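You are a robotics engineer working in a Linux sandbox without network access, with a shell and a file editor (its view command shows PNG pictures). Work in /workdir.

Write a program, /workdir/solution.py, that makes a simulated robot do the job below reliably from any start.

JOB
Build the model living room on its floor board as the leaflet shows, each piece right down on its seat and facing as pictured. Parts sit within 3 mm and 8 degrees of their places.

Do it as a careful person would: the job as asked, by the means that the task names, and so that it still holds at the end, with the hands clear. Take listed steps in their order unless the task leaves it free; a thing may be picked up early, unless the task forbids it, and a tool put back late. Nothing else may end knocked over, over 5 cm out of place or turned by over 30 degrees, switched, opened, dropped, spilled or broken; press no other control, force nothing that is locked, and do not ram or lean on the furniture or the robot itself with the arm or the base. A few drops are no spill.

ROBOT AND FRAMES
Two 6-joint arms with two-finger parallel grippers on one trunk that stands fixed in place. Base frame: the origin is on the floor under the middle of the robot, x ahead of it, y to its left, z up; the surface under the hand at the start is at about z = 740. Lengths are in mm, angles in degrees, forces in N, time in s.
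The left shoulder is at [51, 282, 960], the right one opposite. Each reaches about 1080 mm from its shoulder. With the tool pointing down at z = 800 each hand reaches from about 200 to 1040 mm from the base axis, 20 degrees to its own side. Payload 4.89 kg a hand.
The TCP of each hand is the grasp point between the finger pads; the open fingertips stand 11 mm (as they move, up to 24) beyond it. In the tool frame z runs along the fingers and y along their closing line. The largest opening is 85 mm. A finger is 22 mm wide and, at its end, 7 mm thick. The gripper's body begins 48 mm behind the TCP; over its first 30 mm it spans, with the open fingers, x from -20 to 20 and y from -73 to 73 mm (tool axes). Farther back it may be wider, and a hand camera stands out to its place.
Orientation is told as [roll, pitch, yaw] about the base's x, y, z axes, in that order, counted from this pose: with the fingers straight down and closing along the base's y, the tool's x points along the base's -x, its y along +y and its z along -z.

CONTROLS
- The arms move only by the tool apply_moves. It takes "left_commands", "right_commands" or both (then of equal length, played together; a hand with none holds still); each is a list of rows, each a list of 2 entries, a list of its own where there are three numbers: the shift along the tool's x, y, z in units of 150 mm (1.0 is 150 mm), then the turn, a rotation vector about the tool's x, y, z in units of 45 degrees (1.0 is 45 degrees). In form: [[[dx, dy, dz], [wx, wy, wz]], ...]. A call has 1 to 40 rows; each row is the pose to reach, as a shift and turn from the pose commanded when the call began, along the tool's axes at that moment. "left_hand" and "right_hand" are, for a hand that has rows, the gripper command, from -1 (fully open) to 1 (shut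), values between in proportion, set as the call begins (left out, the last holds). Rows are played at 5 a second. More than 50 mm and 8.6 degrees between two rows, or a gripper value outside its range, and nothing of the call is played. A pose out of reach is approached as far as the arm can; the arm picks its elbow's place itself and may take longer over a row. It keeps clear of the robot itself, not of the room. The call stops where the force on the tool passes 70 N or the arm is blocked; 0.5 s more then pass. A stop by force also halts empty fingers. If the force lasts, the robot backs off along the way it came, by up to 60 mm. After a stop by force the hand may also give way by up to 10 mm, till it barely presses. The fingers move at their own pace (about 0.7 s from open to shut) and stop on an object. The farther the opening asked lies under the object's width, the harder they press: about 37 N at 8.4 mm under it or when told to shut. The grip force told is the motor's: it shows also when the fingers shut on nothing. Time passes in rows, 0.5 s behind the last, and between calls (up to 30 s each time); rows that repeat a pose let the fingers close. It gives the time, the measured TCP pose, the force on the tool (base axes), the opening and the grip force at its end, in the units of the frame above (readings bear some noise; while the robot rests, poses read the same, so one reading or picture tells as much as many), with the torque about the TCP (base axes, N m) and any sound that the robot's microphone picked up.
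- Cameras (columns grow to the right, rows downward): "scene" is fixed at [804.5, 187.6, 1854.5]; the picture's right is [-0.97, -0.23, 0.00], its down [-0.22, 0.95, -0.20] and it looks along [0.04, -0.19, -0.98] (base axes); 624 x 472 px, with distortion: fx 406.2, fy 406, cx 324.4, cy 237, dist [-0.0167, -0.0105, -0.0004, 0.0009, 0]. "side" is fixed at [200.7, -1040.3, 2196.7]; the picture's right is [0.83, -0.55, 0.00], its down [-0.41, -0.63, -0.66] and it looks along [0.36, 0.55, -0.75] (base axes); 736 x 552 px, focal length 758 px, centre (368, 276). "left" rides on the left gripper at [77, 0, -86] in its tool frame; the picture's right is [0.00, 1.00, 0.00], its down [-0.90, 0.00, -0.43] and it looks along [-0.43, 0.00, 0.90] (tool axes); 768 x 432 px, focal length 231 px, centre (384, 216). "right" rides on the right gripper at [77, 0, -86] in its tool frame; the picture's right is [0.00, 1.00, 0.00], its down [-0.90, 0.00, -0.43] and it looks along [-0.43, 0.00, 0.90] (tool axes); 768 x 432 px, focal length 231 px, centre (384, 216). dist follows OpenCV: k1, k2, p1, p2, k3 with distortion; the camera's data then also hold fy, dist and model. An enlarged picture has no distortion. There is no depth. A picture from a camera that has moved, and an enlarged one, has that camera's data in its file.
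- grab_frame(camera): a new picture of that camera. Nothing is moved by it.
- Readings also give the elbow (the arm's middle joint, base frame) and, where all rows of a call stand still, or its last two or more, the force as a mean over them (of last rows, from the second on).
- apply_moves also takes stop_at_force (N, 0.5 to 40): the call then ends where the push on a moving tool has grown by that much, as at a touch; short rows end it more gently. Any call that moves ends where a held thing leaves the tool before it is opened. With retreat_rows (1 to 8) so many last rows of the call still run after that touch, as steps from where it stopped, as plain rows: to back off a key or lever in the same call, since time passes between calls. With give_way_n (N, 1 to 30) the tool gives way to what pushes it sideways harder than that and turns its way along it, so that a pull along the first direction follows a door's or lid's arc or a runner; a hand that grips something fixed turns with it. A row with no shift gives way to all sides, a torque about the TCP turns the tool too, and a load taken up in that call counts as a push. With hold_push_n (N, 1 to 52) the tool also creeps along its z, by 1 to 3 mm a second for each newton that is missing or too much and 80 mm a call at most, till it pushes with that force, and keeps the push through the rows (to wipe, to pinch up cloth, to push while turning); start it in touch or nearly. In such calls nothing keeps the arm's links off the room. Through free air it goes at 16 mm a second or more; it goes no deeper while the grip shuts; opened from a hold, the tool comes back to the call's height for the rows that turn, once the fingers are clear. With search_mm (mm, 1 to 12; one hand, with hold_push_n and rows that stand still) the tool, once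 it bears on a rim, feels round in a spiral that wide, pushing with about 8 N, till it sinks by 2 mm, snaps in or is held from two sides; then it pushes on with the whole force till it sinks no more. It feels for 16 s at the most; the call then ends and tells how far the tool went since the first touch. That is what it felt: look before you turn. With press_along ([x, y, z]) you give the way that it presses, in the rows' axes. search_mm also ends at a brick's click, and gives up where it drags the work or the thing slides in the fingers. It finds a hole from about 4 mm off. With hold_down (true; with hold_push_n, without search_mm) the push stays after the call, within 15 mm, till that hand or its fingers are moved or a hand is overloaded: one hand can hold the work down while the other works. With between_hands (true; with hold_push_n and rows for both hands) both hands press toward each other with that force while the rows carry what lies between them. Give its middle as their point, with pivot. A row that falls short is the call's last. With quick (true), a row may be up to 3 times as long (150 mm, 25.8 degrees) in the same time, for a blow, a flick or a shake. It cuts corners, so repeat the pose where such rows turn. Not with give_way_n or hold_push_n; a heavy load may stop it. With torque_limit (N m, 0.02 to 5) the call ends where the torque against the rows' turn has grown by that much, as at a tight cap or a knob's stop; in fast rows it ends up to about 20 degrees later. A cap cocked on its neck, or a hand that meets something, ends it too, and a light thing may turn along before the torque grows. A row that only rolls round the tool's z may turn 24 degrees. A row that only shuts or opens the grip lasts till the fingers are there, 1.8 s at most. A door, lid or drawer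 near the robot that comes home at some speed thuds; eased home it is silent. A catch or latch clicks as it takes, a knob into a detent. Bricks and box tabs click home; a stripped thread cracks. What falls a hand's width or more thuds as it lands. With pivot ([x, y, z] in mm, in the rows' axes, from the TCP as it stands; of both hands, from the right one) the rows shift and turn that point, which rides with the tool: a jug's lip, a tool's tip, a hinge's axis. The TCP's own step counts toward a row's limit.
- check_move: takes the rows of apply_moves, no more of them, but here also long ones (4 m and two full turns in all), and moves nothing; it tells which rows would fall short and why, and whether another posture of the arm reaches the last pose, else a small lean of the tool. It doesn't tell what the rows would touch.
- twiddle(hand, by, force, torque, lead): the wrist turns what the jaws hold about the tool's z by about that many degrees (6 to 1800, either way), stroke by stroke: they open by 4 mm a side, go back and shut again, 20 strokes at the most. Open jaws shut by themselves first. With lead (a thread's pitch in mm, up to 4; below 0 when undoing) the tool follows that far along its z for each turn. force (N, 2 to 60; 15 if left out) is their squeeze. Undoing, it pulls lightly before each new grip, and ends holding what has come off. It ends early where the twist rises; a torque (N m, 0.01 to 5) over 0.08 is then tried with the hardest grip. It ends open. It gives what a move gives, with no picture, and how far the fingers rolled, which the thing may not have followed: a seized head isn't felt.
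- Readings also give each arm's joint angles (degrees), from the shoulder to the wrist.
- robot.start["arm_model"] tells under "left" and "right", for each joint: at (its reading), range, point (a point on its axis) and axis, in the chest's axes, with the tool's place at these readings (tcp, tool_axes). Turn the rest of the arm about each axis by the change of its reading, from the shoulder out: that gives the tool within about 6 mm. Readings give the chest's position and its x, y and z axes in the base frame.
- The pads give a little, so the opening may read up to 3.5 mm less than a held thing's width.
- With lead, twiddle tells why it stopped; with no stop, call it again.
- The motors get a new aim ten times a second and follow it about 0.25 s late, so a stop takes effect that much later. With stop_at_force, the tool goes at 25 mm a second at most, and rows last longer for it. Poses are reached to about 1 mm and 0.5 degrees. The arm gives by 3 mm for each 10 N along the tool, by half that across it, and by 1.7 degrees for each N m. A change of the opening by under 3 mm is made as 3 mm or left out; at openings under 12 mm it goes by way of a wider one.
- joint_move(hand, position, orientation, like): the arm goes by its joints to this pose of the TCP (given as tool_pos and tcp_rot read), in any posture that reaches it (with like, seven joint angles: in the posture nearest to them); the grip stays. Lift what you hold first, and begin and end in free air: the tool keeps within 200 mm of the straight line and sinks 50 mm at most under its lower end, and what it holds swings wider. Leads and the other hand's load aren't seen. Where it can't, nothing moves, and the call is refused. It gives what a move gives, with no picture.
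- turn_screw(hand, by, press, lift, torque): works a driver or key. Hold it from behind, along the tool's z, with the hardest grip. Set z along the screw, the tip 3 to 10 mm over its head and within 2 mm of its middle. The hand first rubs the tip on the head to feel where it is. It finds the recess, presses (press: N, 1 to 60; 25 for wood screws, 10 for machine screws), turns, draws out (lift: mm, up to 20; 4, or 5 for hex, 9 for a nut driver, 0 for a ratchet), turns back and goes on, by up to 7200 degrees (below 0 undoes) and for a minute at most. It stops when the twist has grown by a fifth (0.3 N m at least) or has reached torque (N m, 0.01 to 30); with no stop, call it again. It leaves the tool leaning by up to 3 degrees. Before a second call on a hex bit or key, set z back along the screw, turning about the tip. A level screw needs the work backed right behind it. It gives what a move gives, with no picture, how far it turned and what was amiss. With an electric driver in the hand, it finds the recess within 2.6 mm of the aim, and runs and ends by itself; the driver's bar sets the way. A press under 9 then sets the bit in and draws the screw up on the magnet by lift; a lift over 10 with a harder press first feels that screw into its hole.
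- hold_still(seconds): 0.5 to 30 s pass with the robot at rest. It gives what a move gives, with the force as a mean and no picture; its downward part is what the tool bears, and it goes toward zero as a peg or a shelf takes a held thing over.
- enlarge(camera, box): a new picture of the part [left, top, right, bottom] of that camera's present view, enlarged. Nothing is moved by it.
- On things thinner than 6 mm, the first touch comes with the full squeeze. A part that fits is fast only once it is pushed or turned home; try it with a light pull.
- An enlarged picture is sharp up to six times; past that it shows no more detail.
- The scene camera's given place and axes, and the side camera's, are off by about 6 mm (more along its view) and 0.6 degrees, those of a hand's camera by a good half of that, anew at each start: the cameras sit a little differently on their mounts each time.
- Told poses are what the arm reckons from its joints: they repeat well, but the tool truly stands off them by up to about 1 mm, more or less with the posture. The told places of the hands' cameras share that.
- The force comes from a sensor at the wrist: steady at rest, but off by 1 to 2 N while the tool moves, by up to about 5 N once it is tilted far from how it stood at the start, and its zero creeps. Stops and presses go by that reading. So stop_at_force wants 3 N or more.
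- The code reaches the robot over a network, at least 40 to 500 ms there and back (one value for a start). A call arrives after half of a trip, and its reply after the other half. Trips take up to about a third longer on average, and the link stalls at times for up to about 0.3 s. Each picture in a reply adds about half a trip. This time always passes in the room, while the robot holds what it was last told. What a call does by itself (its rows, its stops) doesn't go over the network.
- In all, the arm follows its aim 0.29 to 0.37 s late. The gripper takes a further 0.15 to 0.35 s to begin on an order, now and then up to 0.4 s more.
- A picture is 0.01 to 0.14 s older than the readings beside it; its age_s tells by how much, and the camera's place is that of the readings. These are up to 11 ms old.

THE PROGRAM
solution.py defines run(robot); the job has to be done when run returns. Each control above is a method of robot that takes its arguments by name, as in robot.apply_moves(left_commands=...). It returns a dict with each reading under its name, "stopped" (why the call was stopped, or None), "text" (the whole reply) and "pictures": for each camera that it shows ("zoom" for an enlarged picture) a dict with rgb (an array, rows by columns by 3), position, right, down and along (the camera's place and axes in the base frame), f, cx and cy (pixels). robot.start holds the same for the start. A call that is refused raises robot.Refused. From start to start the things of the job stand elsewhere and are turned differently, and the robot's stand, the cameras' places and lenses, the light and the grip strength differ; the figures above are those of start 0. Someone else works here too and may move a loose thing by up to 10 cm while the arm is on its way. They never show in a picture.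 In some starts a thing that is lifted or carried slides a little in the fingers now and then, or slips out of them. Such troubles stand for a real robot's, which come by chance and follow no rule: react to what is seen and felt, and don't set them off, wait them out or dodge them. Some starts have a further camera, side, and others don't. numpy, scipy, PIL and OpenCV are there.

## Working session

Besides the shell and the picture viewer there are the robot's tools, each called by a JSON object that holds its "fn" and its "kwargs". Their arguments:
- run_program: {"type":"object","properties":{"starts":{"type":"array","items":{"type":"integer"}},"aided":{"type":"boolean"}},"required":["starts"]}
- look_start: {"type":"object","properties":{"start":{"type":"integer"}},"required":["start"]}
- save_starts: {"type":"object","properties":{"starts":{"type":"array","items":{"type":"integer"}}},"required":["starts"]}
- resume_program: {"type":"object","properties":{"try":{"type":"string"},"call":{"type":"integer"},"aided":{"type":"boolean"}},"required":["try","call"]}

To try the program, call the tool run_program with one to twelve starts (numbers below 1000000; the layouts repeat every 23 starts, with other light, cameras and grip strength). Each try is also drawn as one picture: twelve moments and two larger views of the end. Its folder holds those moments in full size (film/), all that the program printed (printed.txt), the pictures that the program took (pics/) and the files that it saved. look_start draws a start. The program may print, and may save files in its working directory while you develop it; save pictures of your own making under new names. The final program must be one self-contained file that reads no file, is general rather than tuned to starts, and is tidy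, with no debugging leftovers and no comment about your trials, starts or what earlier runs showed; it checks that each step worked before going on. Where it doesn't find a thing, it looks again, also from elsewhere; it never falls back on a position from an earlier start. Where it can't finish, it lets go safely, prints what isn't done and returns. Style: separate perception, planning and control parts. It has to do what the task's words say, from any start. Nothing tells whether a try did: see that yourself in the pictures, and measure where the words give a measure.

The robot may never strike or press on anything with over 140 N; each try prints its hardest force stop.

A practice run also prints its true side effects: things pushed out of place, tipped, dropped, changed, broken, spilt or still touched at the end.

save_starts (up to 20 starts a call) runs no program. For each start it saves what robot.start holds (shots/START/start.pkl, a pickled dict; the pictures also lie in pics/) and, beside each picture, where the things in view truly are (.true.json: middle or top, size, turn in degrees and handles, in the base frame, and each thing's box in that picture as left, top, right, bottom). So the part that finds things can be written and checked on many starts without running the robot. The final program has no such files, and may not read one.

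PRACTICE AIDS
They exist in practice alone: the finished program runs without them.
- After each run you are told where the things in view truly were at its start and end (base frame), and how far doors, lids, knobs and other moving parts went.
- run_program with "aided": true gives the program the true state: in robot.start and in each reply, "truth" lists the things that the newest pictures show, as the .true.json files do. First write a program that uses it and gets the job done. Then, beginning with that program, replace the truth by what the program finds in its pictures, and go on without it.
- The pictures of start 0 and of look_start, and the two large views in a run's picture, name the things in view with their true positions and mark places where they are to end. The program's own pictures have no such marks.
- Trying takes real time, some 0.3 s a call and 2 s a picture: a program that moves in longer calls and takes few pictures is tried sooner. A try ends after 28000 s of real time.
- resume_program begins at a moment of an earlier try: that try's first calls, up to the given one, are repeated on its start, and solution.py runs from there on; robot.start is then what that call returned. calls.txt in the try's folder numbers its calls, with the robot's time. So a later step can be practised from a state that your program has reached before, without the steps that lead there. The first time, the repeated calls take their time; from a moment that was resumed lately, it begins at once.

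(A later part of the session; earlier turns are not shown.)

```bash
            view.camera = true

    def from_hand(self, arm, picture):
        told = pose(self.arm_error[arm.hand]) @ told_pose(picture)
        arm.stands_at(told @ inverse(CAMERA_MOUNT))
        return View(picture, told @ self.mount_error[arm.hand],
                    [(hand_solids(round(arm.gap)), arm.tool)])

    def wide(self, arm):
        view = self.from_hand(arm, self.robot.grab_frame(camera=arm.hand)["pictures"][arm.hand])
        view.balance(self.room.bare_table(view))
        return view

    def close(self, arm, wide, points, margin):
        """The part of a hand camera's wide view that shows the points and a margin, enlarged."""
        pixels = wide.project(points, margin * np.vstack([np.eye(3), -np.eye(3)]))
        pixels = pixels.reshape(-1, 2).clip(0, wide.size)
        low, high = pixels.min(axis=0), pixels.max(axis=0)
        half = wide.size * np.clip(((high - low) / wide.size).max(), 0.25, 1) / 2
        if half[0] > 0.4 * wide.size[0]:
            return wide
        middle = np.clip((low + high) / 2, half, wide.size - half)
        view = self.from_hand(arm, self.enlarged(arm.hand, np.r_[middle - half, middle + half]))
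        grid = (lattice(0.45, 0.05)[:, :2] + 0.5) * view.size
        in_wide = (grid - view.centre) * wide.focal / view.focal + wide.centre
        view.rgb *= np.median((sample(wide.rgb, in_wide) + 1) / (sample(view.rgb, grid) + 1), axis=0)
        return view

    def calibrate(self, shots):
        """Finds the errors of the hands' cameras, and the board, from (hand, view, board fit)s."""
        corners = lattice(100, 100) + BOARD_HEIGHT * Z
        start, hands = self.room.board.pose, list(HANDS)
        pinned = {}

        def unpack(values):
            return ({hand: motion(values[6 * k:6 * k + 6]) for k, hand in enumerate(hands)},
                    {hand: HANDS[hand] * values[12:15] / 2 for hand in hands},
                    start @ pose(values[15:18]) @ turn(Z, values[18]))

        def misfit(values):
            mounts, arms, board = unpack(values)
            rows = [values[:15] * np.r_[np.tile([0.1, 0.1, 0.05, 1, 1, 1], 2), [0.2] * 3]]
            for hand, view, fit in shots:
                camera = pose(arms[hand]) @ view.camera @ mounts[hand]
                rows.append(apply(camera @ inverse(view.camera) @ fit.pose - board, corners).ravel())
            rows += [6 * apply(CAMERA_MOUNT @ mounts[hand], tcp) for hand, tcp in pinned.items()]
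            return np.concatenate(rows)

        values = least_squares(misfit, np.zeros(19), loss="soft_l1").x
        for hand, error in unpack(values)[0].items():
            mount = CAMERA_MOUNT @ error
            views = [view.moved_to(mount) for owner, view, _ in shots if owner == hand]
            pads = max((fit_part(OPEN_PADS, shift(z=z), views, (2, 2, 3, 0.02, 0.02, 0.02), reach=2)
                        for z in (0, -2.5, 2.5, -5, 5)), key=lambda fit: fit.support)
            if pads.support > 0.55:
                pinned[hand] = apply(inverse(mount), pads.pose[:3, 3])
        mounts, self.arm_error, self.room.board.pose = unpack(least_squares(misfit, values).x)
        self.mount_error.update(mounts)


def recheck(room, view, pieces, finest=np.inf):
    """Forgets the pieces that a view should show and doesn't; a fine view corrects loose ones."""
    for piece in pieces:
        if piece.pose is None or not view.contains(piece.corners).all():
            continue
        others = room.blinds(piece)
        sighting = settle(piece.part, piece.pose, view, others)
        if sighting.share < 0.7:
            continue
        if sighting.quality < CONVINCING and piece.seat is None:
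            sighting = find_near(piece.part, piece.pose, view, others)
        if sighting.quality < 0.6 * CONVINCING:
            piece.pose = piece.seat = None
        elif piece.seat is None and sighting.quality > CONVINCING:
            piece.pose = level(piece.pose, sighting.pose)


def level(resting, frame):
    """The frame's place and heading, with the height and lean of a resting pose."""
    angle = turn_between(resting, frame)[2]
    return pose((frame - resting)[:3, 3] * [1, 1, 0]) @ turn(Z, angle, resting[:3, 3]) @ resting


def find_lost(room, view, ground=None):
    """Searches a view for the pieces whose places aren't known, the large ones first."""
    ground = room.ground(3) if ground is None else ground
    ground = ground[view.contains(ground)]
    for any_way_up, enough in ((False, 0.62), (True, CONVINCING)):
        for piece in sorted(room.pieces, key=lambda piece: -piece.part.radius):
            if piece.pose is None:
                part, others = piece.part, room.blinds()
                rests = part.rests()
                best = search(part, rests[:1], view, ground, others)
                if any_way_up:
                    fallen = search(part, rests[1:], view, ground, others)
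                    best = fallen if fallen.quality > best.quality + 0.1 else best
                if best.quality > enough:
                    piece.pose = best.pose
E
cat > src/p5_planning.py <<'E'


# ======================================================================================
# Planning: clearance and routes
# ======================================================================================

Load = namedtuple("Load", "piece pose")  # pose: the piece's, in the tool frame


class Terrain:
    """The table and all on it as maps of heights, with the things widened by a margin."""

    CORNER, SHAPE, CELLS_PER_MM = np.array([300.0, -850.0]), (2100, 3200), 2

    def __init__(self, room, but=None):
        self.table, self.maps = room.table, {}
        self.shapes = sorted((apply(thing.pose, solid.corners) for thing in room.things(but)
                              for solid in thing.part.solids), key=lambda shape: shape[:, 2].max())

    def heights(self, margin):
        """In tenths of a mm over the table."""
        if margin not in self.maps:
            heights = self.maps[margin] = np.zeros(self.SHAPE, np.int16)
            ring = margin * unit([step for step in lattice(2, 1)[:, :2] if np.abs(step).max() == 2])
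            for shape in self.shapes:
                cells = (shape[:, None, :2] + ring - self.CORNER) * self.CELLS_PER_MM - 0.5
                border = cv2.convexHull(np.int32(16 * cells.reshape(-1, 2)[:, ::-1]).copy())
                cv2.fillConvexPoly(heights, border, 10 * (shape[:, 2].max() - self.table), shift=4)
        return self.maps[margin]

    def headroom(self, frames, points, margin):
        """For each frame, the least height over the terrain of points given in that frame."""
        frames = np.float32(frames).reshape(-1, 4, 4)
        world = frames[:, :3, :3] @ np.float32(points).T + frames[:, :3, 3:]
        row, column = (np.int32((world[:, k] - float(self.CORNER[k])) * self.CELLS_PER_MM)
                       .clip(0, self.SHAPE[k] - 1) for k in (0, 1))
        ground = self.heights(margin)[row, column] * np.float32(0.1)
        return (world[:, 2] - ground).min(axis=1) - self.table


@functools.cache
def hand_points(gap, wider):
    """Points on the fingers, and on the rest of the hand, swept between two openings."""
    boxes = hand_boxes(gap, wider)
    slim = boxes[:, 1, 0] - boxes[:, 0, 0] < 25
    return tuple(np.vstack([block(*box.T).cloud(spacing) for box in boxes[chosen]])
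                 for chosen, spacing in ((slim, 4), (~slim, 9)))


def arm_clear(hand, tools, terrain):
    """Whether the wrist's joints stay well over the terrain."""
    links = solve_arm(hand, np.reshape(tools, (-1, 4, 4))).links[:, 1:]
    frames = np.tile(np.eye(4), links.shape[:2] + (1, 1))
    frames[..., :3, 3] = links
    return terrain.headroom(frames, [0 * Z], 60).reshape(links.shape[:2]).min(axis=1) > 70


def in_the_open(hand, tools, gap, load, terrain, margin=12):
    """Whether hand, wrist and load keep a margin from everything in each of the poses."""
    points = list(hand_points(round(gap), round(gap)))
    if load:
        points.append(apply(load.pose, load.piece.part.cloud))
    headroom = terrain.headroom(tools, np.vstack(points), margin)
    return (headroom > margin - 2) & arm_clear(hand, tools, terrain)


def drawn_in(hand, tool, slack):
    """The pose, moved level toward the shoulder as far as the arm needs to keep some slack."""
    inward = unit((shoulder(hand) - solve_arm(hand, tool).links[-1]) * [1, 1, 0])
    for _ in range(3):
        tool = pose(inward * max(slack - solve_arm(hand, tool).slack, 0)) @ tool
    return tool


def by_joints(hand, start, goal, step=45.0, step_angle=8.0):
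    """Poses from start (left out) to goal along which all joints turn evenly."""
    ends, count = [solve_arm(hand, tool).joints for tool in (start, goal)], 1
    while True:
        path = [tool_at(hand, joints) for joints in np.linspace(*ends, count + 1)]
        excess = max(max(np.linalg.norm((b - a)[:3, 3]) / step, angle_between(a, b) / step_angle)
                     for a, b in itertools.pairwise(path))
        if excess <= 1:
            return path[1:-1] + [goal]
        count = int(np.ceil(count * excess))


def route(hand, start, goal, gap, load, terrain):
    """The lowest way up, across and down that stays clear of everything, or None."""
    def rising(tool, height):
        slack = min(solve_arm(hand, tool).slack, 10)
        return [drawn_in(hand, shift(z=up) @ tool, min(slack + up / 10, 10))
                for up in np.linspace(0, height, int(np.ceil(height / 30)) + 1)]

    for extra in (0, 15, 30, 50, 75, 100, 130, 170, 220):
        top = max(start[2, 3], goal[2, 3]) + extra
        for heights in ((extra, 0), (0, extra), (top - start[2, 3], top - goal[2, 3])):
            up, down = rising(start, heights[0]), rising(goal, heights[1])
            across = [up[-1]] + by_joints(hand, up[-1], down[-1], 12, 4)
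            if (in_the_open(hand, across, gap, load, terrain).all()
                    and in_the_open(hand, down[1:] + across[:1], gap, load, terrain, 1).all()):
                return up[1:] + by_joints(hand, up[-1], down[-1], 35 if load else 45) + down[-2::-1]
    return None


def aimed(target, azimuth, lean, spin, distance, raised=18.0):
    """The tool pose whose camera sees a target somewhat above the middle of its picture."""
    sight = pose(target) @ turn(Z, azimuth) @ turn(Y, -lean) @ turn(Z, spin) @ TOOL_DOWN
    return sight @ shift(z=-distance) @ turn(Y, -raised) @ turn(Z, 90) @ inverse(CAMERA_MOUNT)


def viewpoints(hand, now, piece, room, azimuths):
    """Tool poses, best first, for a good look at a piece from about one of the azimuths."""
    terrain, others, options = Terrain(room), room.blinds(piece), []
    skin = apply(piece.pose, thinned(60, piece.part.skin)[0]) + Z
    nearest = max(215, 2.4 * piece.part.radius)
    for azimuth, aside, lean in itertools.product(azimuths, (0, -25, 25, -50, 50), (36, 48, 24, 12)):
        eye = apply(aimed(piece.middle, azimuth + aside, lean, 0, nearest), CAMERA_MOUNT[:3, 3])
        cost = 5 * hidden_by(others, eye, skin).mean() + (aside / 50) ** 2 + abs(lean - 36) / 25
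        options += [(cost + farther / 100, aimed(piece.middle, azimuth + aside, lean, spin,
                                                 nearest + farther))
                    for spin in range(0, 360, 45) for farther in (0, 50, 120)]
    costs, tools = (np.array(column) for column in zip(*options))
    posture = solve_arm(hand, tools)
    costs += np.abs(posture.joints - solve_arm(hand, now).joints).max(axis=1) / 200
    order = [k for k in np.argsort(costs) if in_reach(posture, 10)[k]]
    return (tools[k] for k in order if in_the_open(hand, tools[k], FULL_GAP, None, terrain, 30)[0])


# ======================================================================================
# Planning: grasps and moves
# ======================================================================================

Grasps = namedtuple("Grasps", "poses widths centres costs")
Move = namedtuple("Move", "hand grasp width take opening target release cost")

STEEPEST_TILT = 71
HOVER = 18.0
# From roomy to tight: the fingers' play on each side of a part, their clearance, and its cost.
ELBOW_ROOM = [(9, 7, 0.0), (6, 4, 0.3), (4, 2.5, 0.9), (3, 1, 2.0)]


def pad_places(face):
    """Ways to lay a finger's pad on a rectangle, given as (low, high) in x and z.

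    Gives rows of tilt, the fingertip's x and z, the x and z of the middle of contact, and cost.
    """
    side, back = (grid.ravel() for grid in np.mgrid[-10:11:2, 1:38:2])
    weight = np.minimum(back / 6, 1) * np.minimum((11.5 - np.abs(side)) / 5, 1) * (back < 30)
    middle, half = face.mean(axis=0), np.maximum(np.ptp(face, axis=0) / 2, 3)
    strides = np.clip(half // 15, 1.5, 4)
    tips = np.array(list(itertools.product(*(
        middle[k] + lattice(half[k] + 12, strides[k], [[1]])[:, 0] for k in (0, 1)))))
    rows = []
    for tilt in range(-180, 180, 5):
        cos, sin = np.cos(np.radians(tilt)), np.sin(np.radians(tilt))
        pad = np.c_[side * cos + back * sin, back * cos - side * sin]
        inside = (half + 1 - np.abs(tips[:, None] + pad - middle)).clip(0, 2).prod(axis=2) / 4
        area, count = inside @ weight, inside.sum(axis=1) + 1e-6
        off_middle = (inside @ side / count / 8) ** 2 + ((inside @ back / count - 11) / 9) ** 2
        rows.append(np.c_[np.full(len(tips), tilt), tips, tips + inside @ pad / count[:, None],
                          off_middle, area][inside @ (back > 35) == 0])
    rows = np.vstack(rows)
    share = rows[:, 6] / rows[:, 6].max()
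    rows[:, 5] -= 1.2 * np.log(share + 1e-6)
    rows = rows[share > 0.25, :6]
    rows = rows[np.argsort(rows[:, 5])]
    kinds = np.c_[rows[:, 0], np.round((rows[:, 3:5] - middle) / strides), rows[:, 5] // 0.4]
    return rows[np.unique(kinds, axis=0, return_index=True)[1]]


@functools.cache
def grasps(part):
    """All ways to grip a part, as tool poses in its frame."""
    across = {"x": [turn(Z, 90)], "y": [np.eye(4)], "z": [turn(X, 90)],
              "o": [turn(Z, angle) for angle in range(0, 180, 20)]}
    tilted = {tilt: turn(Y, tilt) @ TOOL_DOWN for tilt in range(-180, 180, 5)}
    found = []
    for axis in part.clamp_axes:
        corners = apply(inverse(across[axis][0]), part.clamp.corners)
        near, far = corners[:, 1].min(), corners[:, 1].max()
        face = corners[corners[:, 1] > far - 0.3][:, ::2]
        places = pad_places(np.array([face.min(axis=0), face.max(axis=0)]))
        tips, centres = (np.insert(places[:, k:k + 2], 1, (near + far) / 2, axis=1) for k in (1, 3))
        poses = np.array([tilted[tilt] for tilt in places[:, 0]])
        poses[:, :3, 3] = tips - fingertip(far - near) * poses[:, :3, 2]
        found += [(base @ poses @ turn(Z, flip), np.full(len(poses), far - near),
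                   apply(base, centres), places[:, 5]) for base in across[axis] for flip in (0, 180)]
    return Grasps(*(np.concatenate(column) for column in zip(*found)))


def posture_costs(hand, tools):
    """How awkward each tool pose, and the one a little over it, is for the arm."""
    tilt = np.degrees(np.arccos(-tools[:, 2, 2].clip(-1, 1)))
    costs = np.full(len(tools), np.inf)
    fair = (tilt < STEEPEST_TILT) & (np.abs(tools[:, 2, 1]) < 0.75)
    low, high = solve_arm(hand, tools[fair]), solve_arm(hand, shift(z=HOVER) @ tools[fair])
    strain = 3 * np.exp(-np.minimum(low.slack, high.slack).clip(0) / 5)
    costs[fair] = np.where(in_reach(low) & in_reach(high), (tilt[fair] / 50) ** 2 + strain
                           + (low.joints[:, 5] / 300) ** 2 + 8 * tools[fair, 2, 1] ** 2, np.inf)
    return costs


def elbow_room(hand, tools, widths, terrain, letting_go):
    """For each tool pose, the opening that there is room for and the cost of its tightness."""
    openings, costs = np.zeros(len(tools)), np.full(len(tools), np.inf)
    free = arm_clear(hand, tools, terrain)
    for (play, margin, cost), width in itertools.product(ELBOW_ROOM, np.unique(np.round(widths))):
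        chosen = np.flatnonzero(free & np.isinf(costs) & (np.round(widths) == width))
        opening = min(width + (play + 2 if letting_go else 2 * play), FULL_GAP)
        fingers, body = hand_points(width, opening)
        for points, aside, over, back in ((fingers, margin, 1.8, 0), (body, 7, margin + 4, 0),
                                          (fingers, margin, 2, 25), (body, 7, 4, 45)):
            chosen = chosen[terrain.headroom(tools[chosen] @ shift(z=-back), points, aside) > over]
        lowest = terrain.headroom(tools[chosen], fingers, margin)
        openings[chosen], costs[chosen] = opening, cost + (4 - lowest).clip(0) ** 2 / 5
    return openings, costs


def straddle(part, tool):
    """The span, along the tool's y, of what lies between the fingers; tool in the part's frame."""
    points = apply(inverse(tool), part.cloud)
    between = points[(np.abs(points[:, 0]) < 14) & (points[:, 2] < 27), 1]
    return (between.min(), between.max()) if len(between) else (0.0, 0.0)


def fits_hand(part, tool, gap):
    """Whether the part stays out of the hand's way; the tool is given in the part's frame."""
    boxes, points = hand_boxes(gap + 9), apply(inverse(tool), part.cloud)[:, None]
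    return not ((points > boxes[:, 0] - 3.5) & (points < boxes[:, 1] + 3.5)).all(axis=2).any()


def best_move(hand, part, start, target, terrain, limit=np.inf):
    """The cheapest way for a hand to take a part from one pose to another, or None.

    With start None, it is the cheapest way to put the part there.
    """
    poses, widths, centres, costs = grasps(part)
    levers = np.linalg.norm(((centres - part.balance) @ target[:3, :3].T)[:, :2], axis=1)
    costs = costs + levers / 40 + posture_costs(hand, target @ poses)
    if start is not None:
        costs = costs + posture_costs(hand, start @ poses)
    order, best = np.argsort(costs), None
    for first in range(0, min(len(order), 6000), 150):
        batch = order[first:first + 150]
        batch = batch[costs[batch] < limit]
        if not len(batch):
            break
        releases, tight = elbow_room(hand, target @ poses[batch], widths[batch], terrain, True)
        totals, openings = costs[batch] + tight, releases.copy()
        if start is not None:
            left = totals < limit
            openings[left], tight = elbow_room(hand, start @ poses[batch[left]],
                                               widths[batch[left]], terrain, False)
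            totals[left] += tight
        for k in np.argsort(totals):
            grasp, width = poses[batch[k]], widths[batch[k]]
            if totals[k] < limit and fits_hand(part, grasp, width):
                limit, take = totals[k], None if start is None else start @ grasp
                best = Move(hand, grasp, width, take, openings[k], target, releases[k], limit)
    return best


def cheapest_move(part, start, targets, terrain):
    """The best move by either hand to one of the (pose, extra cost) targets, or None."""
    best = None
    for (target, extra), hand in itertools.product(targets, HANDS):
        move = best_move(hand, part, start, target, terrain, best.cost - extra if best else np.inf)
        best = move._replace(cost=move.cost + extra) if move else best
    return best


def seat_targets(part, seat, start):
    """The poses in which a part may be brought onto its seat, with their extra costs."""
    return sorted(((like, angle_between(start, like) / (90 if part.turns else 400))
                   for like in part.likes(nearest_like(part, seat, start), 40)),
                  key=lambda target: target[1])


def leaning_targets(seat):
    """A wall's seat with the wall leaning a little to its front, which spares the arm's reach."""
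    return [(seat @ turn(X, lean, (0, -10, 0)), lean / 2) for lean in (0, 1, 2, 3)]


def tipping_move(hand, part, start, target, terrain):
    """A move for a slab that stands out of reach: the fingers come aslant and tip it as they shut."""
    poses, widths, centres, costs = grasps(part)
    tools = start @ poses
    upright_ones = np.flatnonzero((tools[:, 2, 2] < -0.999) & (widths < 35))
    costs = (costs + np.linalg.norm((centres - part.balance)[:, :2], axis=1) / 60)[upright_ones]
    costs = costs + posture_costs(hand, target @ poses[upright_ones])
    options = []
    for k, cost in zip(upright_ones, costs):
        outward = tools[k, :3, 1] * np.sign(tools[k, :3, 1] @ (start[:3, 3] - shoulder(hand)))
        for skew in range(4, 50, 4):
            take = turn(np.cross(outward, Z), skew, apply(start, centres[k])) @ tools[k]
            if np.isfinite(cost) and in_reach(solve_arm(hand, take), 4):
                options.append((cost + (skew / 25) ** 2, k, take))
                break
    for cost, k, take in sorted(options, key=lambda option: option[0]):
        low, high = straddle(part, inverse(start) @ take)
        take = take @ shift(y=(low + high) / 2)
        opening, tight = elbow_room(hand, take[None], np.array([high - low]), terrain, False)
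        release, snug = elbow_room(hand, (target @ poses[k])[None], widths[[k]], terrain, True)
        if (np.isfinite(tight + snug) and in_reach(solve_arm(hand, take))
                and fits_hand(part, poses[k], widths[k])
                and fits_hand(part, inverse(start) @ take, high - low)):
            return Move(hand, poses[k], widths[k], take, opening[0], target, release[0], cost)
    return None


def free_spots(piece, room, terrain):
    """Places on the table, in easy reach and best first, with room to put a piece down."""
    spots = room.ground(30)
    reach = np.min([np.linalg.norm((spots - shoulder(hand))[:, :2], axis=1) for hand in HANDS], 0)
    inside = np.abs(spots - room.board.middle)[:, :2] < TABLE_AROUND_BOARD - piece.part.radius - 40
    spots = spots[(reach > 560) & (reach < 830) & inside.all(axis=1)]
    frames = np.array([pose(spot) for spot in spots * [1, 1, 0] + room.table * Z])
    chosen = []
    for margin in (70, 40, 20):
        free = spots[terrain.headroom(frames, [0 * Z], round(piece.part.radius) + margin) > -1]
        for spot in free[np.argsort(np.linalg.norm(free - piece.middle, axis=1))]:
            if all(np.linalg.norm(spot - other) > 170 for other in chosen):
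                chosen.append(spot)
    return chosen[:5]


def plan(piece, seat, room):
    """The next move for a piece and whether it leads to the seat or only to a better grip."""
    part, start, terrain = piece.part, piece.pose, Terrain(room, piece)

    def to_seat(frame):
        targets = leaning_targets(seat) if part in WALLS else seat_targets(
            part, seat, start if frame is None else frame)
        return cheapest_move(part, frame, targets, terrain)

    ideal, direct = to_seat(None), to_seat(start)
    if ideal is None or direct and direct.cost < ideal.cost + 4.5:
        return direct, True
    for spot in free_spots(piece, room, terrain):
        facing = heading(seat[:3, 0])
        stops = [pose(spot) @ turn(Z, facing + angle) for angle in (0, -45, 45, -90, 90)]
        for stop in stops:
            onward = to_seat(stop)
            if onward and onward.cost < ideal.cost + 4:
                nearer = min(HANDS, key=lambda hand: np.linalg.norm(piece.middle - shoulder(hand)))
                move = (cheapest_move(part, start, seat_targets(part, stop, start), terrain)
                        or tipping_move(nearer, part, start, stop, terrain))
                if move and not (direct and direct.cost < move.cost + 1):
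                    return move, False
    return direct, True
E
python3 - <<'E'
from ed import *
sub('p4a','''        seen = self.contains(points)
        for solids, frame in [*self.screens, *others]:
            back = inverse(frame)
            eye, local = apply(back, self.eye), apply(back, points)
            for solid in solids:
                seen &= ~solid.hides(eye, local, grown=0.8)
        return seen
''','''        return self.contains(points) & ~hidden_by([*self.screens, *others], self.eye, points)
''','''class View:''','''def hidden_by(bodies, eye, points):
    """Which points lie behind any of the (solids, pose) bodies."""
    hidden = np.zeros(len(points), bool)
    rays = unit(points - eye)
    for solids, frame in bodies:
        back = inverse(frame)
        middles = apply(frame, [solid.middle for solid in solids]) - eye
        nearest = np.sum(middles ** 2, axis=1) - (rays @ middles.T).max(axis=0, initial=0) ** 2
        for solid, miss in zip(solids, nearest):
            if miss < (solid.radius + 2) ** 2:
                hidden |= solid.hides(apply(back, eye), apply(back, points), grown=0.8)
    return hidden


class View:''','''    def balance(self''','''    def moved_to(self, camera):
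        """The same picture, as if taken from another pose and with nothing in the way."""
        return View(dict(rgb=self.rgb, f=self.focal, cx=self.centre[0], cy=self.centre[1]), camera)

    def balance(self''','''key=lambda sighting: sighting.quality * sighting.share ** 0.3, default=None)''','''key=lambda sighting: sighting.quality * sighting.share ** 0.3, default=UNSEEN)''',
'''CONVINCING =''','''UNSEEN = Sighting(None, 0.0, 0.0)
CONVINCING =''',"ground points, or None.","ground points.")
sub('p2','''BOARD_HEIGHT = 19.0''','''WALLS = (WINDOW_WALL, FIREPLACE_WALL)

BOARD_HEIGHT = 19.0''')
sub('p4b','def recheck(room, view, pieces, finest=np.inf):','def recheck(room, view, pieces):','; a fine view corrects loose ones.',", and corrects the loose ones.")
sub('p5','''    order = [k for k in np.argsort(costs) if in_reach(posture, 10)[k]]
''','''    order = np.argsort(costs)
    order = order[in_reach(posture, 10)[order]]
''')
E
python3 build.py; cat > dev/pl.py <<'E'
from dv import *
def room_of(s):
    r=Room(); r.board.pose=shift(865,-75,740); r.leaflet.pose=shift(1090,-60,740)@turn(Z,-90); T=tposes(s)
    for p in r.pieces:
        for i,(q,F) in enumerate(T):
            if q is p.part: p.pose=T.pop(i)[1]; break
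    return r
def desc(m,p):
    a,b=solve_arm(m.hand,m.take),solve_arm(m.hand,m.target@m.grasp); tip=apply(m.grasp,fingertip(m.width)*Z)
    return f'{m.hand[0]} w{m.width:.0f} o{m.opening:.0f}/{m.release:.0f} tilt{np.degrees(np.arccos(-m.grasp[2,2])):.0f} tip{tip.round(1)} skew{angle_between(m.take,p.pose@m.grasp):.0f} lean{np.degrees(np.arccos(min(1,m.target[2,2]))):.0f} sl{a.slack:.0f}/{b.slack:.0f} j6 {a.joints[5]:.0f}/{b.joints[5]:.0f} c{m.cost:.1f}'
if __name__=='__main__':
  V='-v' in sys.argv
  if V:
    for p in PARTS.values(): t=time.time(); print(p.name,len(grasps(p).costs),len(p.rests()),len(p.cloud),round(time.time()-t,1),end='; ')
  for s in [int(a) for a in sys.argv[1:] if a!='-v']:
    r=room_of(s); t0=time.time(); out=''
    for seat in sum(STEPS,[]):
        p=next((p for p in r.pieces if p.part is seat.part and p.seat is None and p.pose is not None),None)
        if p is None:
            p=next(p for p in r.pieces if p.part is seat.part and p.seat is None); p.pose=r.seat_pose(seat); p.seat=seat; continue
        for k in range(3):
            t=time.time(); m,fin=plan(p,r.seat_pose(seat),r)
            if m is None: out+=f'\n  {p.part.name} NO PLAN {p.pose[:2,3]}'; break
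            ro=route(m.hand,drawn_in(m.hand,shift(z=HOVER)@m.take,1),shift(z=HOVER)@m.target@m.grasp,m.width,Load(p,inverse(m.grasp)),Terrain(r,p))
            if V or not fin or ro is None or (m.cost>5 and p.part not in WALLS): out+=f'\n  {p.part.name} {"" if fin else m.target[:2,3].round()} {desc(m,p)} rows {ro and len(ro)} {time.time()-t:.0f}s'
            p.pose=m.target
            if fin: break
        p.pose=r.seat_pose(seat); p.seat=seat
    print('start',s,f'{time.time()-t0:.0f}s',out,flush=True)
E
python3 dev/pl.py -v 2
```

```text
pouffe 64008 4 506 0.4; coffee table 17308 4 1241 0.5; sofa base 19648 8 2243 0.5; seat cushion 73956 4 577 2.6; sofa arm 57988 4 523 2.1; trunk 96648 6 307 3.0; side table 20016 3 620 0.3; sofa back 62284 6 954 1.8; lamp stand 40860 3 1095 0.3; sideboard 76364 6 909 2.2; tree 40500 3 680 0.3; armchair 15516 6 2847 0.6; fireplace wall 28520 6 1246 1.0; window wall 37144 6 942 1.7; lamp shade 48276 3 365 0.3; start 2 15s 
  pouffe  r w40 o58/51 tilt0 tip[-0.   0.   6.1] skew0 lean0 sl180/41 j6 -23/5 c0.5 rows 14 2s
  coffee table  r w52 o70/63 tilt0 tip[ 0.   0.  26.5] skew0 lean0 sl313/90 j6 -50/-71 c1.0 rows 10 0s
  sofa base  r w58 o76/69 tilt10 tip[ 0.   0.  16.1] skew0 lean0 sl120/21 j6 -60/-76 c0.9 rows 16 0s
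  seat cushion [685. 225.] l w59 o77/70 tilt0 tip[-0.  -0.   3.4] skew0 lean0 sl99/274 j6 -23/6 c2.5 rows 6 2s
  seat cushion  r w42 o60/53 tilt0 tip[13.5  0.   3.4] skew0 lean0 sl37/25 j6 -53/-76 c2.6 rows 13 1s
  seat cushion  l w42 o60/53 tilt5 tip[-15.    0.    3.4] skew0 lean0 sl45/11 j6 -81/-74 c4.1 rows 10 1s
  sofa arm  l w58 o76/66 tilt40 tip[-9.   0.  12.9] skew0 lean0 sl173/15 j6 -112/109 c5.1 rows 35 1s
  sofa arm  l w58 o76/66 tilt15 tip[-4.5  0.   6.9] skew0 lean0 sl190/33 j6 73/102 c2.6 rows 10 1s
  trunk  r w50 o68/61 tilt5 tip[0.  1.5 4.6] skew0 lean0 sl18/195 j6 -44/12 c0.7 rows 21 1s
  side table  r w40 o58/51 tilt0 tip[ 0.   0.  30.8] skew0 lean0 sl248/29 j6 48/66 c0.1 rows 18 1s
  sofa back  l w14 o32/25 tilt35 tip[ 6.   0.  22.4] skew0 lean0 sl84/16 j6 -89/-77 c2.2 rows 16 0s
  lamp stand  r w13 o31/24 tilt25 tip[-2.2  3.9 69.4] skew0 lean0 sl194/29 j6 -8/-8 c0.8 rows 19 1s
  sideboard  r w32 o50/43 tilt15 tip[-3.   0.  42.8] skew0 lean0 sl16/217 j6 -85/4 c1.5 rows 13 0s
  tree  r w28 o46/39 tilt10 tip[-1.1  1.   5.9] skew0 lean0 sl221/83 j6 -102/-37 c0.4 rows 12 1s
  armchair  r w56 o74/67 tilt0 tip[ 0.   3.  35.2] skew0 lean0 sl318/107 j6 -10/100 c1.7 rows 19 0s
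  fireplace wall [ 865. -435.] r w20 o56/31 tilt0 tip[ 0.   0.  93.3] skew28 lean0 sl15/109 j6 85/79 c1.8 rows 12 1s
  fireplace wall  r w20 o38/31 tilt40 tip[-8.   0.  99.3] skew0 lean3 sl90/13 j6 62/85 c3.9 rows 16 1s
  window wall [865. 315.] l w20 o50/31 tilt0 tip[ 0.   0.  84.3] skew20 lean0 sl19/104 j6 83/88 c0.9 rows 6 1s
  window wall  l w20 o38/31 tilt50 tip[-84.    0.   90.3] skew0 lean3 sl89/8 j6 58/90 c7.0 rows 21 1s
```

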